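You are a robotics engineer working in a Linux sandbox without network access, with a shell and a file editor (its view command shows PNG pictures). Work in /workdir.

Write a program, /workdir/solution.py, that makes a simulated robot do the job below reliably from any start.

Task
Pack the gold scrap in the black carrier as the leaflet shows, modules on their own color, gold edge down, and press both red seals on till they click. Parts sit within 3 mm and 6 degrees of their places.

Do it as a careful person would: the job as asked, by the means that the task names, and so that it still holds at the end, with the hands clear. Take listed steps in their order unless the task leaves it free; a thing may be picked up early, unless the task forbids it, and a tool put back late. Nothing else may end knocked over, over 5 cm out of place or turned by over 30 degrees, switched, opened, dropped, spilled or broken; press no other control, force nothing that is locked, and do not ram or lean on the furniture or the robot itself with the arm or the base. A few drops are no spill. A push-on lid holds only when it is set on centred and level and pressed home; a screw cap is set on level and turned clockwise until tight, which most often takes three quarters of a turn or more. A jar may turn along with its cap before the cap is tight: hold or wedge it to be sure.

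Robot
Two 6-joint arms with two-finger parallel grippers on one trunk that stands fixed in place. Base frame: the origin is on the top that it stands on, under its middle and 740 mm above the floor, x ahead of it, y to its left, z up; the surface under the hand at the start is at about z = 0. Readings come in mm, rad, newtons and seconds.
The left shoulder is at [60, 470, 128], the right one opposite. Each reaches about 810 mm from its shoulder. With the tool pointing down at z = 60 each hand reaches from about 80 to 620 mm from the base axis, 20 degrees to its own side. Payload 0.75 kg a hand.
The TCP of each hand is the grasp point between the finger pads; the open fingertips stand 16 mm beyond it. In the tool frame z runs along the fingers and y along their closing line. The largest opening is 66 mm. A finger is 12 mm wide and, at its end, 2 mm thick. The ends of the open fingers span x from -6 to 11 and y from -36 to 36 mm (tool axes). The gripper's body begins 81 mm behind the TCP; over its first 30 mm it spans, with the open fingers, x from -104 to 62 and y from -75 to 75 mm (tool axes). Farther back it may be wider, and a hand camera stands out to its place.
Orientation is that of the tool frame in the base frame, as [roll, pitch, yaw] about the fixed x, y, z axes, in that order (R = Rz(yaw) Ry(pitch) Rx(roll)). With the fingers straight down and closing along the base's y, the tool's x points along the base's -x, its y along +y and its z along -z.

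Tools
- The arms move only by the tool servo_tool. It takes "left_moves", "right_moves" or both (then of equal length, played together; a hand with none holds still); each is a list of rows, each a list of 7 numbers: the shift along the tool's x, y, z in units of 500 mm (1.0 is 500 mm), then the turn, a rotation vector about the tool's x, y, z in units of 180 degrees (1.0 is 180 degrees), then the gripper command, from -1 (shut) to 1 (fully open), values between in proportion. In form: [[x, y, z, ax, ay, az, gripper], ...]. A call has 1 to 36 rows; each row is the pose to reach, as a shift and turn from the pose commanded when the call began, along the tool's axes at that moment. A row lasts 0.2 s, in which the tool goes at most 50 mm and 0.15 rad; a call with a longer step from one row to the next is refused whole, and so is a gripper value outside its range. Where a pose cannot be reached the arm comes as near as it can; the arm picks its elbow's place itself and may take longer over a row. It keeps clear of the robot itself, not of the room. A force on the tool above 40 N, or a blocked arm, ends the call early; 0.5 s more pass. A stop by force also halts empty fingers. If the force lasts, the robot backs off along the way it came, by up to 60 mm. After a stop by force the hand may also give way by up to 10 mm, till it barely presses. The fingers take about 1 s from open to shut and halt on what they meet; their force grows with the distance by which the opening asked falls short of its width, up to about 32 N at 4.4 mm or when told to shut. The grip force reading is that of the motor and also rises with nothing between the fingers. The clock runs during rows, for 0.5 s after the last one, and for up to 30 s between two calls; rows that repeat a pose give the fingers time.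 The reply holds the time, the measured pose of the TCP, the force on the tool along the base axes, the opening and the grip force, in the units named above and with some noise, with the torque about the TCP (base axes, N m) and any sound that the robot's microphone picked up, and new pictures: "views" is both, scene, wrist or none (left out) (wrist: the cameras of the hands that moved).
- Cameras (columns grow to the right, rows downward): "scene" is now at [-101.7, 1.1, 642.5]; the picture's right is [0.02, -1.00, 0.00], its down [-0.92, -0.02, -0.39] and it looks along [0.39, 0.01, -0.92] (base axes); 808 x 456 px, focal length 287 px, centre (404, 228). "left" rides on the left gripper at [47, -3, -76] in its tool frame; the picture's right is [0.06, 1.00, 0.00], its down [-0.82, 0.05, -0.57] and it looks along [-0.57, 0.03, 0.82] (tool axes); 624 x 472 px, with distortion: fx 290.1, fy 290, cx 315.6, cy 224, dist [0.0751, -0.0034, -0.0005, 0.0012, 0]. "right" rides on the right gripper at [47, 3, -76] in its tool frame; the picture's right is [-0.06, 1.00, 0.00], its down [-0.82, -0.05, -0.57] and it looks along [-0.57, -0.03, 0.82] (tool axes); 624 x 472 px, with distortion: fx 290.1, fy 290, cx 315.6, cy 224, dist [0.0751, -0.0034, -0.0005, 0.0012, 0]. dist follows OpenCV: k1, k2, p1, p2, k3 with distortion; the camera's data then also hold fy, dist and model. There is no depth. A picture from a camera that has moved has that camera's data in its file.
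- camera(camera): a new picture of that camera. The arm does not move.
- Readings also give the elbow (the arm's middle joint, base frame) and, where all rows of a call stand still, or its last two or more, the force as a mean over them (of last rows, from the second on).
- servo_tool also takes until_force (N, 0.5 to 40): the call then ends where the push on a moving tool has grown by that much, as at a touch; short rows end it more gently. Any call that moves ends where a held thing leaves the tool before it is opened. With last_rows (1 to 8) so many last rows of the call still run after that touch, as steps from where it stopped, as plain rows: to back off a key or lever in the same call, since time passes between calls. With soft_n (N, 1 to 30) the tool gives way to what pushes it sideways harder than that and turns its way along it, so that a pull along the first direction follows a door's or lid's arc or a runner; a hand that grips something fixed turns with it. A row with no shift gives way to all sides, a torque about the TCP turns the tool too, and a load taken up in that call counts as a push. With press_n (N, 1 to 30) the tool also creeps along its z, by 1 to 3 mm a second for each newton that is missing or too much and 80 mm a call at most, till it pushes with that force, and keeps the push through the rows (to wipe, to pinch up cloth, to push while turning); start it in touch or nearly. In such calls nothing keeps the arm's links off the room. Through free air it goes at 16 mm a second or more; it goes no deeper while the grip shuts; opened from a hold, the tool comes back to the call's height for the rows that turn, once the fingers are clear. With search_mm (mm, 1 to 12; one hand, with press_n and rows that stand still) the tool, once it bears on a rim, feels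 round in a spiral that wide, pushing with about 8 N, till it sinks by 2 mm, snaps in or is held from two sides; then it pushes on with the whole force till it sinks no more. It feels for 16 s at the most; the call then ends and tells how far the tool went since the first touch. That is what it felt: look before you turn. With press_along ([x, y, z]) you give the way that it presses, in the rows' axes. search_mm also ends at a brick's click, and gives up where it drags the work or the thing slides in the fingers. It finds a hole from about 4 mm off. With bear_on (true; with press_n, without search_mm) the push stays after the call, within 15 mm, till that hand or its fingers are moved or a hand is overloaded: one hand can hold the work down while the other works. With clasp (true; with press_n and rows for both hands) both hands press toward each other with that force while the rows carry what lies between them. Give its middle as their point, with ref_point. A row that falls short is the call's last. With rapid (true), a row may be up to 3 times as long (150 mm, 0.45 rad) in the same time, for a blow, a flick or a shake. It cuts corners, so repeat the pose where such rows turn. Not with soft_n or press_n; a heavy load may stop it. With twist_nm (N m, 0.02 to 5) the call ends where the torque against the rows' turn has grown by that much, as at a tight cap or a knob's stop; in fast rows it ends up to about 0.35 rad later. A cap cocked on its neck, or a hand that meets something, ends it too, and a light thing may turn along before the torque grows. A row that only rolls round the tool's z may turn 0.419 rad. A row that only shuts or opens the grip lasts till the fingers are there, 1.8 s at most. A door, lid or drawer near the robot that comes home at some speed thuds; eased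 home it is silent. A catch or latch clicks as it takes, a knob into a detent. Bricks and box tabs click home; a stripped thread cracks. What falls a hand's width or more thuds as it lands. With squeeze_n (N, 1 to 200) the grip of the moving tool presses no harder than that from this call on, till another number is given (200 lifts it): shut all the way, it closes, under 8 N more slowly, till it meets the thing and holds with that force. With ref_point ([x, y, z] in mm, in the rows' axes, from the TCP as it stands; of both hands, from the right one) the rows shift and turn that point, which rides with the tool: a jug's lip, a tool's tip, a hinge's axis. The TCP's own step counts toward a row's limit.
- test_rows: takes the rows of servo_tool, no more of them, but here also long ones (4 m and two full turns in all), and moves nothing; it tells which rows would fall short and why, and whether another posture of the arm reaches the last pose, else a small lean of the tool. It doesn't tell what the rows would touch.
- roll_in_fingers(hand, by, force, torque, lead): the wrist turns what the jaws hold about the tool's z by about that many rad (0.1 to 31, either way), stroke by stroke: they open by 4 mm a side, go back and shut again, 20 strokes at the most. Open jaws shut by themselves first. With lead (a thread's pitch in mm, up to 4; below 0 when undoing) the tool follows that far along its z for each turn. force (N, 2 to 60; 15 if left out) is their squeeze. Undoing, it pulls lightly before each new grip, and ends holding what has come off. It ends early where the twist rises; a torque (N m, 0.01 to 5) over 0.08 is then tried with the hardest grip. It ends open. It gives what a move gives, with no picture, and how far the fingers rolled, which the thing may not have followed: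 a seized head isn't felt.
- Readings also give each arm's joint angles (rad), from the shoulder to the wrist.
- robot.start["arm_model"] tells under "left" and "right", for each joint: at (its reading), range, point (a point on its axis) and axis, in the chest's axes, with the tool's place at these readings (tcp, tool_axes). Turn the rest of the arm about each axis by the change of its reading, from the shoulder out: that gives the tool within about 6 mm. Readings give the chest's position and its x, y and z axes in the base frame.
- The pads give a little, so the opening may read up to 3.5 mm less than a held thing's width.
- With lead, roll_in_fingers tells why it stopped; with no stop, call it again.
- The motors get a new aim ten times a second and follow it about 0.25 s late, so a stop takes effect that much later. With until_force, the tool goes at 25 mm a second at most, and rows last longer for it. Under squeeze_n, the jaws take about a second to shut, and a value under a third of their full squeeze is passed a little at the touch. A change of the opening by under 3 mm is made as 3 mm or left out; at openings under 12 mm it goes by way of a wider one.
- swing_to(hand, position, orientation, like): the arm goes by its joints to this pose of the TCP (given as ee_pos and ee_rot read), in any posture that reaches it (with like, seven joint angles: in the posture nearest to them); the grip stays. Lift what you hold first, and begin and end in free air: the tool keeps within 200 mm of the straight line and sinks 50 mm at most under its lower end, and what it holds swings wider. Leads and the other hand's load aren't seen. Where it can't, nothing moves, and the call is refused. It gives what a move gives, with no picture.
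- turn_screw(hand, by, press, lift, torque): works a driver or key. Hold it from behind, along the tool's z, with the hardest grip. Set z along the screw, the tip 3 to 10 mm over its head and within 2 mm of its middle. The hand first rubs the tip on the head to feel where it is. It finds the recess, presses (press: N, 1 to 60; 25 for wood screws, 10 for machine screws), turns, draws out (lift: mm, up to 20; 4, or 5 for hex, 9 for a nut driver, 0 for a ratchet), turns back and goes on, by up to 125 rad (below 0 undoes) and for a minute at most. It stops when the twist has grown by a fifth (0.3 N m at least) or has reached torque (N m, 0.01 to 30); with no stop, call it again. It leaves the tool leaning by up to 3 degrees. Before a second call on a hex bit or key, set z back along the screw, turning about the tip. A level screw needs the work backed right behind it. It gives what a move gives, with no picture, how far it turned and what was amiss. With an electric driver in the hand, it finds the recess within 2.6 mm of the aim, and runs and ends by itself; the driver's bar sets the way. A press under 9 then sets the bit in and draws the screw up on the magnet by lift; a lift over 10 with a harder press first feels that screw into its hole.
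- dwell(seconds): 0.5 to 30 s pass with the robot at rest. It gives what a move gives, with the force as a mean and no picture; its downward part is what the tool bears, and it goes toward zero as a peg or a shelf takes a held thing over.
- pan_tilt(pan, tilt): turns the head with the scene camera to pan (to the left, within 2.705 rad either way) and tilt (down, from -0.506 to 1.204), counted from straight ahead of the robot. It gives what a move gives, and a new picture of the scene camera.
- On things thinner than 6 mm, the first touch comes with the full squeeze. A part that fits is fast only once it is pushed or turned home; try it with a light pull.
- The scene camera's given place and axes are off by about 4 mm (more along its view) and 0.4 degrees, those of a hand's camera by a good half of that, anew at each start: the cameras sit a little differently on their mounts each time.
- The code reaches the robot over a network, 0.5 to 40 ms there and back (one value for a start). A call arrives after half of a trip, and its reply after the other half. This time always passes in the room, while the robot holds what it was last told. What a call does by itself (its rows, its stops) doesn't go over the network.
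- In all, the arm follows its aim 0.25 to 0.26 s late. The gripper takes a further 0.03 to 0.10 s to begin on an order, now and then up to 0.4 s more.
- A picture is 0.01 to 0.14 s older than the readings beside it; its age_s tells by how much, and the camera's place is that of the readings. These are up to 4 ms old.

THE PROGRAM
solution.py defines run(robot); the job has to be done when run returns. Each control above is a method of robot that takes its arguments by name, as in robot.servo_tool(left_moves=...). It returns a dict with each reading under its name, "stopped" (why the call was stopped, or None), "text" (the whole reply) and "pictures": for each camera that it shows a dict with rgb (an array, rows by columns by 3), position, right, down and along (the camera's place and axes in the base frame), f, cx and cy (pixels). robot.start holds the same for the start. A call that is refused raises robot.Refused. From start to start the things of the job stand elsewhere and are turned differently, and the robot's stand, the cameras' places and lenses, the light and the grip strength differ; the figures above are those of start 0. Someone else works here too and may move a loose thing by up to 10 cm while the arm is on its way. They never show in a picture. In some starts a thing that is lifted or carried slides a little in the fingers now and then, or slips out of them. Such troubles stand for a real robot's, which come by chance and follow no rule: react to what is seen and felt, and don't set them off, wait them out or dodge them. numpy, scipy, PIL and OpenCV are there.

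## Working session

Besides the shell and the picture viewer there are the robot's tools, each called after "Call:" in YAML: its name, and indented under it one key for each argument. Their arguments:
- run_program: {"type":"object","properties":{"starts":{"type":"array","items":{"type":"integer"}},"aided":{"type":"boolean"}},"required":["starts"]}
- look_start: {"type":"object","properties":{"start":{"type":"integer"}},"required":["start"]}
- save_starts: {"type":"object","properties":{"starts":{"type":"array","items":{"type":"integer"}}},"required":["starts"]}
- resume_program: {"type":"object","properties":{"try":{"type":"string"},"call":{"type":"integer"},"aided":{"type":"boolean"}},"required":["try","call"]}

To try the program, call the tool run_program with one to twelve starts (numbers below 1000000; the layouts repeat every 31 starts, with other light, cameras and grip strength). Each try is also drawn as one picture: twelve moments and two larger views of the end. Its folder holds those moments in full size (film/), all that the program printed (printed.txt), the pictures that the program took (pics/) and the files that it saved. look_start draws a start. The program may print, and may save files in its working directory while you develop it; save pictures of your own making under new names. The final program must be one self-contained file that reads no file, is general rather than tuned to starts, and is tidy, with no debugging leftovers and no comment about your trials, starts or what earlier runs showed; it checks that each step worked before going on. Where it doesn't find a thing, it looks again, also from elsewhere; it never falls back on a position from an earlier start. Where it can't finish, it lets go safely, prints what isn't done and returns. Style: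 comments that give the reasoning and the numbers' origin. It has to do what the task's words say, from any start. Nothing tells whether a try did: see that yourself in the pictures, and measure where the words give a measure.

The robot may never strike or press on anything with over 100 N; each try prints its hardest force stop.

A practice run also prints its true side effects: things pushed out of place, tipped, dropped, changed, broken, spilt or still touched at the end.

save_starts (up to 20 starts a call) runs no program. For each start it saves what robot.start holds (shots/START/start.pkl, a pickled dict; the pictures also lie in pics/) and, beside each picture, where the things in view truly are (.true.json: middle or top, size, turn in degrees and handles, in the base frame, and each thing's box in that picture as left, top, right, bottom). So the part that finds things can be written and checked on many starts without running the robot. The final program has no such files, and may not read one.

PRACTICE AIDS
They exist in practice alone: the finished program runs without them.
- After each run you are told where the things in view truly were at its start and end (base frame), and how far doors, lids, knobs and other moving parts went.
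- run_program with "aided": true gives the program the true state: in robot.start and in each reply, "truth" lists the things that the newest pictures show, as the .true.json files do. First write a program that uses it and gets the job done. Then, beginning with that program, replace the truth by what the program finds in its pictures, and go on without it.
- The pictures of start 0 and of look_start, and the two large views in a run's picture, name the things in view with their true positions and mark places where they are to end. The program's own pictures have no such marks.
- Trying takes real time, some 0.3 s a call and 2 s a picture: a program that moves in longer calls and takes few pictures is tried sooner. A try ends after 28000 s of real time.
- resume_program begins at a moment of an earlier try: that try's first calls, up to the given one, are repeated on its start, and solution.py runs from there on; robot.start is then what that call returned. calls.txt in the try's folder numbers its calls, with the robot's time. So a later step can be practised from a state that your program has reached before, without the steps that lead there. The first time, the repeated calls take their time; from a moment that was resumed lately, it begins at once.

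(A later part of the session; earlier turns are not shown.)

```bash
cd /workdir && wc -l src/* && cat src/s1_math.py src/s2_shapes.py
```

```text
  112 src/s1_math.py
  249 src/s2_shapes.py
  307 src/s3_vision.py
  190 src/s4_arms.py
  271 src/s5_cell.py
  138 src/s6_plan.py
  318 src/s7_job.py
 1585 total
"""Pack the gold scrap: modules, chips, keeper bar, lid and seals, in the leaflet's order.

The arms' readings are off by millimetres and degrees while the seats leave
about 1 mm of play, so nothing is placed by the readings alone.  Edge models of
the things are fitted to every picture, and one Kalman filter estimates both
where the things are and how far each joint's reading is off.

Units are mm, rad and N.  A pose is a 4x4 matrix.
"""
import functools
import itertools

import cv2
import numpy as np
from scipy.ndimage import gaussian_filter1d, maximum_filter
from scipy.spatial.distance import cdist
from scipy.spatial.transform import Rotation

# ----------------------------------------------------------------------------
# Poses
# ----------------------------------------------------------------------------
EYE = np.eye(4)
UP = np.array([0.0, 0, 1])
DEG = np.pi / 180


def pose(rot=EYE[:3, :3], pos=(0, 0, 0)):
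    T = np.eye(4)
    T[:3, :3], T[:3, 3] = rot, pos
    return T


def shift(x=0.0, y=0.0, z=0.0):
    return pose(pos=(x, y, z))


def turn(axis, angle):
    """A turn about the x (0), y (1) or z (2) axis."""
    T = np.eye(4)
    i, j = (axis + 1) % 3, (axis + 2) % 3
    T[i, i] = T[j, j] = np.cos(angle)
    T[j, i] = np.sin(angle)
    T[i, j] = -T[j, i]
    return T


def inv(T):
    return pose(T[:3, :3].T, -T[:3, :3].T @ T[:3, 3])


def apply(T, points):
    return np.asarray(points, float) @ T[:3, :3].T + T[:3, 3]


def rotvec(T):
    sine = np.array([T[2, 1] - T[1, 2], T[0, 2] - T[2, 0], T[1, 0] - T[0, 1]]) / 2
    angle = np.arctan2(norm(sine), (T[0, 0] + T[1, 1] + T[2, 2] - 1) / 2)
    return sine / np.sinc(angle / np.pi) if angle < 3 else Rotation.from_matrix(T[:3, :3]).as_rotvec()


def nudged(T, d):
    """T shifted by d[:3] and turned by d[3:] about its own origin, both in its parent's axes."""
    return pose(cv2.Rodrigues(np.array(d[3:], float))[0] @ T[:3, :3], T[:3, 3] + d[:3])


def gap(A, B):
    """The nudge that takes B to A."""
    return np.r_[A[:3, 3] - B[:3, 3], rotvec(A[:3, :3] @ B[:3, :3].T)]


def raised(T, height):
    return shift(z=height) @ T


def norm(v):
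    return np.linalg.norm(v, axis=-1)


def unit(v):
    return v / (norm(v)[..., None] + 1e-12)


# ----------------------------------------------------------------------------
# Arm kinematics (link lengths and joint ranges as robot.start["arm_model"] gives them)
# ----------------------------------------------------------------------------
DOWN = turn(1, np.pi)               # fingers down, hand camera on the robot's side
UPPER_ARM = np.array([60.0, 0, 300])
FOREARM, HAND = 300.0, 199.74
JOINT_MIN = np.array([-3.0, -1.75, 0.45, -3.0, 0.25, -3.0])  # elbow and wrist are kept off
JOINT_MAX = np.array([3.0, 1.18, 3.05, 3.0, 2.15, 3.0])      # their singular, straight poses


def forward(shoulder, q):
    upper = turn(2, q[0]) @ turn(1, q[1])
    fore = upper @ shift(*UPPER_ARM) @ turn(1, q[2]) @ shift(z=FOREARM)
    return shift(*shoulder) @ fore @ turn(2, q[3]) @ turn(1, q[4]) @ turn(2, q[5]) @ shift(z=HAND)


def inverse(shoulder, T):
    """Elbow-up joint angles for a tool pose; out of reach, those of the stretched arm."""
    wrist = T[:3, 3] - T[:3, 2] * HAND - shoulder
    upper, bend = norm(UPPER_ARM), np.arctan2(UPPER_ARM[0], UPPER_ARM[2])
    elbow = np.arccos(np.clip((wrist @ wrist - upper ** 2 - FOREARM ** 2) / (2 * upper * FOREARM), -1, 1))
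    q0 = np.arctan2(wrist[1], wrist[0])
    q1 = (np.arctan2(norm(wrist[:2]), wrist[2]) - bend
          - np.arctan2(FOREARM * np.sin(elbow), upper + FOREARM * np.cos(elbow)))
    q2 = elbow + bend
    M = (turn(2, q0) @ turn(1, q1 + q2))[:3, :3].T @ T[:3, :3]
    return np.array([q0, q1, q2, np.arctan2(M[1, 2], M[0, 2]), np.arccos(np.clip(M[2, 2], -1, 1)),
                     np.arctan2(M[2, 1], -M[2, 0])])


# ----------------------------------------------------------------------------
# What the things look like (sizes measured in close-up pictures)
# ----------------------------------------------------------------------------
# A tint weighs log(R), log(G), log(B) so that it falls across a thing's edge, from inside to
# outside.  Weights that sum to zero do not respond to shading or to shadows.
DARK = np.array([-1, -1, -1]) / 3
LIGHT = -DARK
GREEN = np.array([-0.8, 1.0, -0.2])
BLUE = np.array([-0.8, -0.2, 1.0])
PURPLE = np.array([0.8, -1.4, 0.6])
GOLD = np.array([0.7, 0.3, -1.0])
GREY = np.array([-0.5, 0.2, 0.9])
PINK = np.array([0.8, -1.0, 0.2])
RED = np.array([1.0, -1.0, 0.0])
WHITE = np.array([-0.4, 0.0, 1.2])


def rectangle(x, y, half_x, half_y):
    return np.array([x, y]) + np.array([[1, -1], [1, 1], [-1, 1], [-1, -1]]) * [half_x, half_y]


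def circle(x, y, radius, sides=24):
    a = 2 * np.pi * np.arange(sides) / sides
    return np.array([x, y]) + radius / np.cos(np.pi / sides) ** 0.5 * np.c_[np.cos(a), np.sin(a)]


def rounded(z0, z1, radius, bottom=True):
    """The (inset, height) profile of a side whose edges are rounded off."""
    a = np.linspace(0, np.pi / 2, 4)
    low = [(radius * (1 - s), z0 + radius * (1 - c)) for s, c in zip(np.sin(a), np.cos(a))]
    high = [(radius * (1 - c), z1 - radius * (1 - s)) for s, c in zip(np.sin(a), np.cos(a))]
    return (low if bottom else [(0, z0)]) + high


class Shape:
    """Solid boxes, which hide and obstruct, and sample points along the edges that show."""

    def __init__(self, colour=None, anchor=(0, 0, 0), blob=0, extent=0, period=360, spread=0.1, contrast=0.3):
        # For searches: a patch of this colour, about blob wide, lies round the anchor.  The outline
        # reaches extent from there, repeats after period degrees and stands out by contrast.
        self.colour, self.anchor, self.blob, self.extent = colour, np.array(anchor, float), blob, extent
        self.period, self.spread, self.contrast = period, np.array([spread, spread, 0.3]), contrast
        self.boxes = np.zeros((0, 6))      # middle and half size
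        self.samples = np.zeros((0, 19))   # point, tangent, both faces' normals, outward, tint, line
        self.lines = 0

    def box(self, x, y, half_x, half_y, z0, z1):
        self.boxes = np.vstack([self.boxes, [x, y, (z0 + z1) / 2, half_x, half_y, (z1 - z0) / 2]])

    def edge(self, a, b, normal_1, normal_2, out, tint, step, frame=EYE):
        """An edge shows where just one of its two faces is turned to the camera."""
        a, b = np.array(a, float), np.array(b, float)
        count = max(1, int(round(norm(b - a) / step)))
        points = a + ((np.arange(count) + 1) / (count + 1))[:, None] * (b - a)
        axes = np.array([unit(b - a), normal_1, normal_2, unit(np.array(out, float))]) @ frame[:3, :3].T
        rest = np.tile(np.r_[axes.ravel(), tint, self.lines], (count, 1))
        self.samples = np.vstack([self.samples, np.c_[apply(frame, points), rest]])

    def prism(self, corners, profile, tint, step=3.0, frame=EYE):
        """The outline of a convex body; with a profile of one point, of a flat patch."""
        profile = np.array(profile, float)
        rise = np.diff(profile, axis=0)
        slopes = np.vstack([[0, -1], unit(np.c_[rise[:, 1], rise[:, 0]]), [0, 1]])
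        along = unit(np.roll(corners, -1, 0) - corners)
        sides = np.c_[along[:, 1], -along[:, 0]]
        for i, side in enumerate(sides):
            a, b = corners[i], corners[(i + 1) % len(corners)]
            for (inset, z), below, above in zip(profile, slopes, slopes[1:]):
                n1, n2 = np.r_[side * below[0], below[1]], np.r_[side * above[0], above[1]]
                self.edge(np.r_[a - inset * side, z], np.r_[b - inset * side, z], n1, n2,
                          n1 + n2 + 1e-3 * np.r_[side, 0], tint, step, frame)
            if profile[-1, 1] - profile[0, 1] > 6 and (len(corners) > 4 or len(profile) == 2):
                n1, n2 = np.r_[sides[i - 1], 0], np.r_[side, 0]
                self.edge(np.r_[a, profile[0, 1]], np.r_[a, profile[-1, 1]], n1, n2, n1 + n2, tint, step, frame)
            self.lines += len(corners) == 4 or i % 6 == 5

    def patch(self, corners, z, tint, step=3.0, frame=EYE):
        self.prism(corners, [(0, z)], tint, step, frame)

    def surface(self, step=5.0):
        """Points all over the solid boxes, for clearance checks."""
        parts = []
        for box in self.boxes:
            axes = [np.linspace(-1, 1, int(np.ceil(2 * h / step)) + 1) for h in box[3:]]
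            grid = np.stack(np.meshgrid(*axes), -1).reshape(-1, 3)
            parts.append(box[:3] + grid[abs(grid).max(1) == 1] * box[3:])
        return np.vstack(parts)


# The carrier's frame: the origin under its middle, x toward the chips.
FLOOR = 8.0
SLOT_X = -100.0 + 20 * np.arange(6)     # three green stripes, then three blue ones
SLOT_TOP, SLOT_END = 26.0, 67.5
PAD_X = {"large chip": 48.0, "small chip": 99.0}
PAD_Y, PAD_TOP, GUIDE_TOP = 38.0, 13.45, 20.0
CHIP_HALF = {"large chip": 24.5, "small chip": 17.5}
BAR_X, HOLE_X, POST_TOP = -50.0, 63.0, 52.0
STUD_X, STUD_TOP = 152.0, 24.5
MODULES = ("green module", "blue module")
MODULE_HALF, MODULE_HEIGHT = 66.6, 30.0
PINS, PLATE_TOP = 3.3, 7.1              # heights on a chip
BAR_HEIGHT, SEAL_HEIGHT, SEAL_RADIUS = 15.6, 16.6, 8.6
LID_TOP, HANDLE_TOP, TAB_TOP = 56.0, 74.0, 4.0
RACK_Y, RACK_FLOOR = -65.0 + 26 * np.arange(6), 8.0
PEDESTAL_TOP = 16.0                     # the chips wait on foam blocks
LEAFLET_LEAN = 30 * DEG
TABLE_X, TABLE_Y = (-80, 720), 720      # as far as either arm can work


# Each shape's colour, used to seed searches, is (log R/G, log B/G, log brightness) less the table's.
def carrier_shape():
    s = Shape((-0.10, 0.21, -0.76), (0, 0, FLOOR), 250, 190, 360, 0.06)
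    s.box(0, 0, 168, 84, 0, FLOOR)
    s.prism(rectangle(0, 0, 168, 84), rounded(0, FLOOR, 2.0), DARK, 6)
    for i, x in enumerate(SLOT_X):
        s.patch(rectangle(x, 0, 6.05, 50), FLOOR, GREEN if i < 3 else BLUE, 4)
    for side in (-1, 1):
        s.box(BAR_X, side * 63.5, 62, 7.5, FLOOR, SLOT_TOP)
        s.box(BAR_X + side * HOLE_X, 0, 3, 3, FLOOR, POST_TOP)
        s.box(side * STUD_X, 0, 4, 4, FLOOR, STUD_TOP)
        for kind, tint in (("large chip", PURPLE), ("small chip", LIGHT)):
            x, half = PAD_X[kind], CHIP_HALF[kind]
            s.box(x, side * PAD_Y, half - 6, half - 6, FLOOR, PAD_TOP)
            s.patch(rectangle(x, side * PAD_Y, half - 6, half - 6), PAD_TOP, tint)
            for cx, cy in rectangle(x, side * PAD_Y, half - 1.25, half - 1.25):
                s.box(cx, cy, 4.75, 4.75, FLOOR, GUIDE_TOP)
    return s


def rack_shape():
    """The wooden rack with its modules in it."""
    s = Shape((0.05, -0.02, -0.7), (0, 0, RACK_FLOOR), 150, 105, 180, 0.1)
    s.box(0, 0, 72, 79, 0, RACK_FLOOR)
    s.prism(rectangle(0, 0, 72, 79), [(0, 0), (0, RACK_FLOOR)], DARK, 8)
    for side in (-1, 1):
        s.box(side * 55, 0, 6, 79, RACK_FLOOR, 20)
    for y in RACK_Y:
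        s.prism(rectangle(0, y, MODULE_HALF, 1.3), [(0, RACK_FLOOR), (0, RACK_FLOOR + MODULE_HEIGHT)], DARK, 8)
    return s


def module_shape(tint, colour):
    s = Shape(colour, (0, 0, MODULE_HEIGHT), 18, 67, 180, 0.22, 0.4)
    s.box(0, 0, MODULE_HALF, 0.65, 0, MODULE_HEIGHT)
    s.box(0, 0, MODULE_HALF - 5, 1.9, 6.5, 20)
    lit = (tint + LIGHT) / 2
    for side in (-1, 1):
        a, b = (-MODULE_HALF, side * 0.65, MODULE_HEIGHT), (MODULE_HALF, side * 0.65, MODULE_HEIGHT)
        s.edge(a, b, UP, (0, side, 0), (0, side, 0), tint, 4)
        s.edge(a, b, -UP, (0, side, 0), (0, side, 0), lit, 6)
        s.lines += 1

        def mark(start, end, depth, out, tint, step):
            # The glossy face mirrors its surroundings when seen more than 60 degrees off its normal.
            s.edge((start[0], side * depth, start[1]), (end[0], side * depth, end[1]),
                   (0, side * 0.87, -0.5), (0, 0, 0), out, tint, step)

        for end in (-1, 1):
            mark((end * MODULE_HALF, 4), (end * MODULE_HALF, MODULE_HEIGHT), 0, (end, 0, 0), tint, 3)
            s.lines += 1
        mark((-62, 3.8), (62, 3.8), 0.7, UP, GOLD, 6)
        s.lines += 1
        for x in np.arange(-56, 57, 16):        # the black packages
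            mark((x - 5.7, 20), (x + 5.7, 20), 0.65, -UP, lit, 6)
            mark((x - 5.7, 6.5), (x - 5.7, 20), 1.3, (1, 0, 0), lit, 7)
            mark((x + 5.7, 6.5), (x + 5.7, 20), 1.3, (-1, 0, 0), lit, 7)
        s.lines += 1
    return s


def chip_shape(half, tint):
    s = Shape((0.13, -0.29, -0.40), (0, 0, 8), half, 1.4 * half, 90, 0.08, 0.2)
    s.box(0, 0, half, half, PINS, PLATE_TOP)
    s.box(0, 0, half - 2, half - 2, 0, PINS)
    s.prism(rectangle(0, 0, half, half), [(0, PINS), (0, PLATE_TOP)], tint)
    s.prism(rectangle(0, 0, 0.547 * half, 0.547 * half), [(0, PLATE_TOP), (0, 8)], GOLD, 2.5)
    return s


def bar_shape():
    s = Shape((0.52, 0.34, -0.40), (0, 0, BAR_HEIGHT), 100, 70, 180, 0.2)
    s.box(0, 0, 70, 7.9, 0, BAR_HEIGHT)
    s.prism(rectangle(0, 0, 70, 7.9), [(0, 0), (0, BAR_HEIGHT)], PINK)
    for side in (-1, 1):
        s.patch(circle(side * HOLE_X, 0, 3.75, 12), BAR_HEIGHT, DARK)
    return s


def lid_shape():
    s = Shape((-0.04, 0.10, -0.35), (0, 0, LID_TOP), 170, 170, 180, 0.05)
    s.box(0, 0, 130, 79, 0, LID_TOP)
    s.box(0, 0, 35, 9, LID_TOP, HANDLE_TOP)
    s.prism(rectangle(0, 0, 34.7, 8.9), rounded(LID_TOP - 1.5, HANDLE_TOP, 3.0), DARK)
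    for side in (-1, 1):
        s.box(side * 148, 0, 18, 16, 0, TAB_TOP)
        s.prism(rectangle(side * 148, 0, 18, 16.1), [(0, 0), (0, TAB_TOP)], DARK)
    return s


def seal_shape():
    s = Shape((1.13, 0.07, -0.74), (0, 0, 0.7 * SEAL_HEIGHT), 20, 15, 1, 0.3, 0.7)
    s.box(0, 0, SEAL_RADIUS - 1, SEAL_RADIUS - 1, 0, SEAL_HEIGHT)
    s.prism(circle(0, 0, SEAL_RADIUS), [(0, 0), (0, SEAL_HEIGHT)], RED, 2.5)
    return s


def leaflet_shape():
    """A board that leans back; the origin is the middle of its front edge on the table."""
    s = Shape((-0.06, 0.13, 0.06), (15, 0, 30), 400, 230, 150, 0.05, 0.15)
    for z in range(0, 265, 15):
        front = (z + 5) * np.tan(LEAFLET_LEAN)
        s.box((front + 195) / 2, 0, (195 - front) / 2, 211, z, z + 15)
    face = turn(1, LEAFLET_LEAN - np.pi / 2)
    for side in (-1, 1):
        s.edge((0, side * 210, 0), (160, side * 210, 0), (0, 0, 1), (0, 0, -1), (0, side, 0), WHITE, 5, face)
        s.lines += 1
    s.edge((0, -210, 0), (0, 210, 0), (0, 0, 1), (0, 0, -1), (-1, 0, 0), WHITE, 10, face)
    return s


# One finger's outline as the hand camera sees it, in the tool frame with y from the finger's pad.
FINGER = np.array([[18.29, 24.11, -34.79], [7.95, 2.0, 16.0], [7.95, -0.05, 16.0], [-1.7, -0.1, 16.0],
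                   [-28.52, 7.43, -57.33]])
TIP = np.array([3.0, 0, 16])            # the middle between the fingertips
OPEN = 66.0


def fingers_shape():
    """The open fingers' sharp edges: they tell how the hand camera really sits on its mount."""
    s = Shape()
    for side in (-1, 1):
        for a, b, out in (((16.8, 20.96, -27.5), (8.77, 3.72, 12.5), (1, 0, 1)),
                          ((7.9, -0.01, 16.0), (2.6, -0.08, 15.95), (0, -1, 0)),
                          ((-3.64, 0.46, 10.5), (-25.95, 6.71, -50.3), (0, -1, 0))):
            a, b = (np.array([a, b]) + (0, OPEN / 2, 0)) * (1, side, 1)
            s.edge(a, b, (0, 0, 1), (0, 0, -1), np.multiply(out, (1, side, 1)), DARK, norm(b - a) / 20)
            s.lines += 1
    return s


SHAPES = {"carrier": carrier_shape(),
          "green module": module_shape(GREEN, (-0.55, -0.20, -0.9)),
          "blue module": module_shape(BLUE, (-0.35, 0.55, -0.8)),
          "large chip": chip_shape(CHIP_HALF["large chip"], PURPLE),
          "small chip": chip_shape(CHIP_HALF["small chip"], GREY),
          "bar": bar_shape(), "lid": lid_shape(), "seal": seal_shape(),
          "rack": rack_shape(), "leaflet": leaflet_shape(), "fingers": fingers_shape()}
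```

```bash
cd /workdir && cat src/s3_vision.py
```

```text
# ----------------------------------------------------------------------------
# Estimation
# ----------------------------------------------------------------------------
# Standard deviations of a pose: x, y, z, then turns about x, y, z.
RESTING = np.array([6, 6, 0.2, 0.001, 0.001, 0.08])     # on a level support, place roughly known
PROPPED = np.array([6, 6, 6, 0.2, 0.2, 0.2])            # may lie askew
FIXED = np.full(6, 1e-4)


class Filter:
    """One Gaussian over all unknowns, which come in blocks of six."""

    def __init__(self, like=None):
        self.x, self.P = (like.x.copy(), like.P.copy()) if like else (np.zeros(0), np.zeros((0, 0)))

    def add(self, sigma):
        block = np.arange(6) + len(self.x)
        self.x, self.P = np.pad(self.x, (0, 6)), np.pad(self.P, (0, 6))
        self.loosen(block, sigma)
        return block

    def loosen(self, block, sigma):
        self.P[block, block] += np.square(sigma)

    def forget(self, block, sigma, keep=0.0):
        self.x[block] *= keep
        self.P[block] *= keep
        self.P[:, block] *= keep
        self.loosen(block, np.multiply(sigma, np.sqrt(1 - keep ** 2)))

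    def accept(self, fit):
        prior = self.P[np.ix_(fit.active, fit.active)]
        gain = np.linalg.solve(prior, self.P[fit.active]).T
        self.x = self.x + gain @ (fit.x - self.x)[fit.active]
        self.P = self.P - gain @ (prior - fit.covariance) @ gain.T
        self.P = (self.P + self.P.T) / 2


class Thing:
    """Something with a shape, on the table or riding on a parent (an arm or the carrier)."""

    def __init__(self, kalman, kind, T, sigma=RESTING, parent=None):
        self.kalman, self.kind, self.shape = kalman, kind, SHAPES[kind]
        self.block = kalman.add(sigma)
        self.base, self.parent = T, parent
        self.packed = self.lost = False

    def put(self, T, sigma, parent=None):
        self.base, self.parent = T, parent
        self.kalman.forget(self.block, sigma)

    def local(self, x=None):
        return nudged(self.base, (self.kalman.x if x is None else x)[self.block])

    def world(self, x=None):
        return self.local(x) if self.parent is None else self.parent.world(x) @ self.local(x)

    def unknowns(self):
        return self.block if self.parent is None else np.r_[self.block, self.parent.unknowns()]


def hidden(points, eye, boxes, grow):
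    """Which points have one of the boxes between them and the eye."""
    ray = eye - points
    ray[abs(ray) < 1e-9] = 1e-9
    half = boxes[:, 3:] + grow
    a = (boxes[:, :3] - half - points[:, None]) / ray[:, None]
    b = (boxes[:, :3] + half - points[:, None]) / ray[:, None]
    enter, leave = np.minimum(a, b).max(2), np.maximum(a, b).min(2)
    return ((enter < leave) & (leave * norm(ray)[:, None] > 3) & (enter < 1)).any(1)


def camera_pose(picture):
    axes = np.array([picture["right"], picture["down"], picture["along"]]).T
    return pose(Rotation.from_matrix(axes).as_matrix(), picture["position"])


class View:
    """A picture, and the camera's pose as a function of the unknowns."""

    def __init__(self, picture, placed, unknowns):
        self.rgb = picture["rgb"].astype(np.float32)
        self.focal = np.array([picture["f"], picture.get("fy", picture["f"])])
        self.centre = np.array([picture["cx"], picture["cy"]])
        self.dist = picture.get("dist", np.zeros(5))
        self.world, self.unknowns = placed, unknowns
        self.free = np.ones(self.rgb.shape[:2], np.uint8)

    def project(self, points):
        xy = points[..., :2] / np.maximum(points[..., 2:], 1)
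        x, y = xy[..., 0], xy[..., 1]
        k1, k2, p1, p2 = self.dist[:4]
        r = np.minimum(x * x + y * y, 6)
        skew = np.stack([2 * p1 * x * y + p2 * (r + 2 * x * x), p1 * (r + 2 * y * y) + 2 * p2 * x * y], -1)
        return (xy * (1 + k1 * r + k2 * r * r)[..., None] + skew) * self.focal + self.centre

    def sample(self, image, uv, border=cv2.BORDER_REPLICATE):
        return cv2.remap(image, np.clip(uv, -1e4, 1e4).astype(np.float32), None, cv2.INTER_LINEAR, borderMode=border)

    def mask_fingers(self, mount, width):
        for side in (-1, 1):
            outline = np.vstack([np.linspace(a, b, 12) for a, b in zip(FINGER, FINGER[1:])])
            outline = np.vstack([[27, 60, -44], [27, 14, -44], outline])
            uv = self.project(apply(inv(mount), (outline + (0, width / 2, 0)) * (1, side, 1)))
            far = self.centre[0] + side * 700
            polygon = np.vstack([[far, uv[0, 1]], uv, [uv[-1, 0], 700], [far, 700]])
            cv2.fillPoly(self.free, [np.round(polygon).astype(np.int32)], 0)
        self.free = cv2.erode(self.free, np.ones((7, 7), np.uint8))

    def outline(self, shape, X, others=(), masked=True):
        """The edge samples that should show at pose X in the camera's frame; pixels; outward normals."""
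        rows = shape.samples
        eye = inv(X)[:3, 3]
        back = eye - rows[:, :3]
        rows = rows[((rows[:, 6:9] * back).sum(1) > 0) != ((rows[:, 9:12] * back).sum(1) > 0)]
        points = apply(X, rows[:, :3])
        uv = self.project(points)
        size = np.array(self.free.shape[::-1])
        keep = (points[:, 2] > 20) & (uv > 3).all(1) & (uv < size - 4).all(1)
        if masked:
            pixel = np.clip(np.round(uv).astype(int), 0, size - 1)
            keep &= self.free[pixel[:, 1], pixel[:, 0]] > 0
        if keep.any() and len(shape.boxes):
            keep[keep] = ~hidden(rows[keep, :3], eye, shape.boxes, -0.4)
        for Y, boxes in others:
            if keep.any():
                keep[keep] = ~hidden(apply(inv(Y), points[keep]), inv(Y)[:3, 3], boxes, 0.6)
        rows, uv = rows[keep], uv[keep]
        along = unit(self.project(apply(X, rows[:, :3] + 0.05 * rows[:, 3:6])) - uv)
        normal = np.c_[along[:, 1], -along[:, 0]]
        out = self.project(apply(X, rows[:, :3] + 0.05 * rows[:, 12:15])) - uv
        return rows, uv, normal * np.sign((out * normal).sum(1))[:, None]

    def edges(self, uv, normal, tint, reach):
        """How far along each normal the tint falls most, in pixels, and by how much it falls."""
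        steps = np.arange(-np.ceil(reach.max()) - 4, np.ceil(reach.max()) + 4.1, 0.5)
        line = uv[:, None] + steps[:, None] * normal[:, None]
        along = np.c_[-normal[:, 1], normal[:, 0]][:, None]
        profile = sum(self.sample(self.rgb, line + d * along) for d in (-1.3, 0, 1.3)) / 3
        smooth = gaussian_filter1d(profile, 1.5, axis=1)
        level = (np.log(smooth + 8) * tint[:, None]).sum(2)
        out = abs(steps[8:-8]) / reach[:, None]
        fall = np.minimum(level[:, 5:-11] - level[:, 11:-5], 1.0) * (1 - 0.3 * out ** 2) * (out <= 1)
        i, k = np.arange(len(uv)), fall.argmax(1) + 8
        # The logarithm would pull a blurred edge to its darker side, so the fine place comes
        # from the plain colour difference between the two sides.
        contrast = smooth[i, k - 4] - smooth[i, k + 4]
        slope = -(gaussian_filter1d(profile, 1.6, axis=1, order=1) * contrast[:, None]).sum(2)
        near = k[:, None] + np.arange(-3, 4)
        k = near[i, slope[i[:, None], near].argmax(1)]
        a, b, c = slope[i, k - 1], slope[i, k], slope[i, k + 1]
        fine = np.clip(0.5 * (a - c) / np.minimum(a - 2 * b + c, -1e-6), -1, 1)
        return steps[k] + 0.5 * fine, fall.max(1) * ((b >= a) & (b >= c))

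    def table_colour(self):
        logs, valid, _ = self.from_above(np.array([330.0, 0, 0]), 400, 8)
        logs = logs[valid] if valid.sum() > 50 else np.log(self.rgb[::8, ::8] + 8).reshape(-1, 3)
        colours = np.c_[logs[:, 0] - logs[:, 1], logs[:, 2] - logs[:, 1], logs.mean(1)]
        colours = colours[colours[:, 2] >= np.median(colours[:, 2])]    # the table is bright,
        colours = colours[colours[:, 1] <= np.median(colours[:, 1])]    # and yellower than paper or the lid
        return np.median(colours, 0)

    def from_above(self, middle, radius, cell):
        """The picture laid out on the level plane through middle: log colours, validity, points."""
        span = np.arange(-int(radius / cell), int(radius / cell) + 1) * cell
        grid = middle + np.stack([*np.meshgrid(span, span), np.zeros((len(span),) * 2)], -1)
        points = apply(inv(self.world()), grid)
        uv = self.project(points)
        blur = 0.5 * cell * self.focal[0] / norm(middle - self.world()[:3, 3])
        colours = self.sample(cv2.GaussianBlur(self.rgb, (0, 0), max(blur, 0.5)), uv)
        valid = (self.sample(self.free, uv, cv2.BORDER_CONSTANT) > 0) & (points[..., 2] > 20)
        return np.log(colours + 8), valid, grid


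class Fit:
    """The unknowns that best explain a thing's edges in a picture, given what was known before."""

    def __init__(self, kalman, view, thing, around, guess=None, limit=16):
        self.view, self.thing, self.x = view, thing, kalman.x.copy()
        self.active = np.unique(np.r_[view.unknowns, thing.unknowns()])
        self.prior_x, self.covariance = kalman.x[self.active], kalman.P[np.ix_(self.active, self.active)]
        self.prior, before = np.linalg.inv(self.covariance), self.covariance
        self.hits = self.share = self.evidence = self.surprise = self.expected = 0
        masked = thing.kind != "fingers"
        if guess is not None:
            rows, uv, normal = view.outline(thing.shape, inv(view.world()) @ guess)
            self.solve(rows, uv, normal, 1000, self.chain())
        for _ in range(12):
            others = [(inv(view.world(self.x)) @ t.world(self.x), t.shape.boxes) for t in around if t is not thing]
            rows, uv, normal = view.outline(thing.shape, self.relative(self.x), others, masked)
            self.expected = len(rows)
            if len(rows) < 6:
                return
            # Each edge is sought as far as the filter's doubt about it reaches, then ever closer.
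            chain = self.chain()
            jacobian = self.misses(rows, uv, normal)[1] @ chain
            reach = np.minimum(2 + 2.5 * np.sqrt(((jacobian @ before) * jacobian).sum(1)), limit)
            offset, fall = view.edges(uv, normal, rows[:, 15:18], reach)
            clear = fall > 0.06         # about three times the grain of a dim picture
            miss = self.solve(rows[clear], (uv + offset[:, None] * normal)[clear], normal[clear], reach[clear], chain)
            if (abs(miss + offset[clear]) < reach[clear] / 4).all():
                if limit == 2:
                    break
                limit = reach.max() // 2 + 1
        hit = abs(miss) < 0.9
        self.hits = int(hit.sum())
        self.share = self.hits / (self.expected + 3)    # a mere scrap of outline counts less
        line = rows[:, 18].astype(int)                  # in the evidence, short and long lines weigh alike
        self.evidence = (np.minimum(fall, 0.3) / 0.3 / np.bincount(line)[line])[clear][hit].sum()
        moved = self.x[self.active] - self.prior_x
        self.surprise = np.sqrt(moved @ self.prior @ moved)

    def relative(self, x):
        return inv(self.view.world(x)) @ self.thing.world(x)

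    def chain(self):
        """How the thing's pose before the camera changes with each unknown."""
        X = self.relative(self.x)
        return np.array([gap(self.relative(self.x + d), X) for d in np.eye(len(self.x))[self.active] * 1e-5]).T * 1e5

    def misses(self, rows, uv, normal):
        """How far the model's edges lie beyond the found ones, and how that changes with the pose."""
        X = self.relative(self.x)
        points = apply(X, rows[:, :3])
        miss = ((self.view.project(points) - uv) * normal).sum(1)
        by_point = np.stack([((self.view.project(points + d) - uv) * normal).sum(1) - miss
                             for d in np.eye(3) * 1e-3], 1) * 1e3
        return miss, np.c_[by_point, np.cross(points - X[:3, 3], by_point)]

    def solve(self, rows, uv, normal, reach, chain):
        line = rows[:, 18].astype(int)
        # Grain is 0.3 px a sample; light and blur shift a whole line by some 0.25 px.
        variance = 0.3 ** 2 + 0.25 ** 2 * np.bincount(line, minlength=1)[line]
        for tighter in (1, 2, 3, 4):
            miss, jacobian = self.misses(rows, uv, normal)
            jacobian = jacobian @ chain
            weight = 1 / (1 + (miss * tighter / (1.5 * reach)) ** 2) ** 2 / variance
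            self.covariance = np.linalg.inv(self.prior + jacobian.T @ (jacobian * weight[:, None]))
            self.x[self.active] -= self.covariance @ (self.prior @ (self.x[self.active] - self.prior_x)
                                                      + jacobian.T @ (weight * miss))
        return miss


def seeds(view, shape, height, middle, radius, around):
    """Where, on the level plane at this height, the shape's colour is densest; the best first."""
    cell = 2.0
    logs, valid, grid = view.from_above(np.r_[middle[:2], height], radius, cell)
    valid &= (grid[..., 0] > TABLE_X[0]) & (grid[..., 0] < TABLE_X[1]) & (abs(grid[..., 1]) < TABLE_Y)
    colours = np.stack([logs[..., 0] - logs[..., 1], logs[..., 2] - logs[..., 1], logs.mean(2)], -1)
    off = (colours - view.table_colour() - shape.colour) / shape.spread
    size = max(3, int(shape.blob / cell))
    density = cv2.GaussianBlur(np.exp(-0.5 * (off ** 2).sum(2)) * valid, (0, 0), size / 3.5)
    peaks = (density == maximum_filter(density, size // 2 + 1)) & (density > 0.08)
    points = grid[peaks][np.argsort(-density[peaks])]
    eye = view.world()[:3, 3]
    for thing in around:
        back = inv(thing.world())
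        points = points[~hidden(apply(back, points), apply(back, eye), thing.shape.boxes, -1.0)]
    return points


def match(view, shape, seed, turns, radius):
    """Slide the shape's outline, in each of these orientations, round a seed: best (score, pose)."""
    camera = view.world()
    eye = camera[:3, 3]
    cell = max(norm(seed - eye) / view.focal[0], shape.extent / 120, radius / 60)
    reach = int(radius / cell)
    logs, valid, _ = view.from_above(seed, radius + 1.7 * shape.extent + 8 * cell, cell)
    middle, levels, best = len(valid) // 2, {}, (0.0, shift(*seed) @ turns[0] @ shift(*-shape.anchor))

    def window(image, at):
        return image[at[1] - reach:at[1] + reach + 1, at[0] - reach:at[0] + reach + 1]

    def lay(points):
        return (eye + (points - eye) * ((seed[2] - eye[2]) / (points[:, 2] - eye[2]))[:, None] - seed)[:, :2] / cell

    for rotation in turns:
        T = shift(*seed) @ rotation @ shift(*-shape.anchor)
        rows, _, _ = view.outline(shape, inv(camera) @ T, masked=False)
        rows = rows[::len(rows) // 120 + 1]
        at = lay(apply(T, rows[:, :3]))
        along = unit(lay(apply(T, rows[:, :3] + 0.05 * rows[:, 3:6])) - at)
        normal = np.c_[along[:, 1], -along[:, 0]]
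        normal *= np.sign(((lay(apply(T, rows[:, :3] + 0.05 * rows[:, 12:15])) - at) * normal).sum(1))[:, None]
        ends = np.round(np.stack([at - 1.1 * normal, at + 1.8 * normal], 1)).astype(int) + middle
        score = np.zeros((2 * reach + 1,) * 2, np.float32)
        for (inner, outer), tint in zip(np.clip(ends, reach, 2 * middle - reach), rows[:, 15:18]):
            key = tint.tobytes()
            if key not in levels:
                levels[key] = np.where(valid, logs @ tint.astype(np.float32), np.nan) / shape.contrast
            fall = window(levels[key], inner) - window(levels[key], outer)
            score += np.fmin(np.fmax(fall, 0), 1)           # what the fingers hide counts nothing
        row, column = np.unravel_index(score.argmax(), score.shape)
        if score.max() / (len(rows) + 3) > best[0]:
            best = (score.max() / (len(rows) + 3), shift((column - reach) * cell, (row - reach) * cell) @ T)
    return best


def align(view, shape, T, radius, span):
    """The best match within radius of pose T and span degrees about the upright: coarse, then fine."""
    step = min(15.0, 500 / shape.extent)                    # turns the outline's ends by about 9 mm
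    for _ in range(2):
        angles = np.arange(-(span // step), span // step + 1) * step * DEG
        turns = [turn(2, a) @ pose(T[:3, :3]) for a in angles]
        score, T = match(view, shape, apply(T, shape.anchor), turns, radius)
        radius, span, step = 8 + 0.2 * radius, min(span, step), step / 3
    return score, T
```

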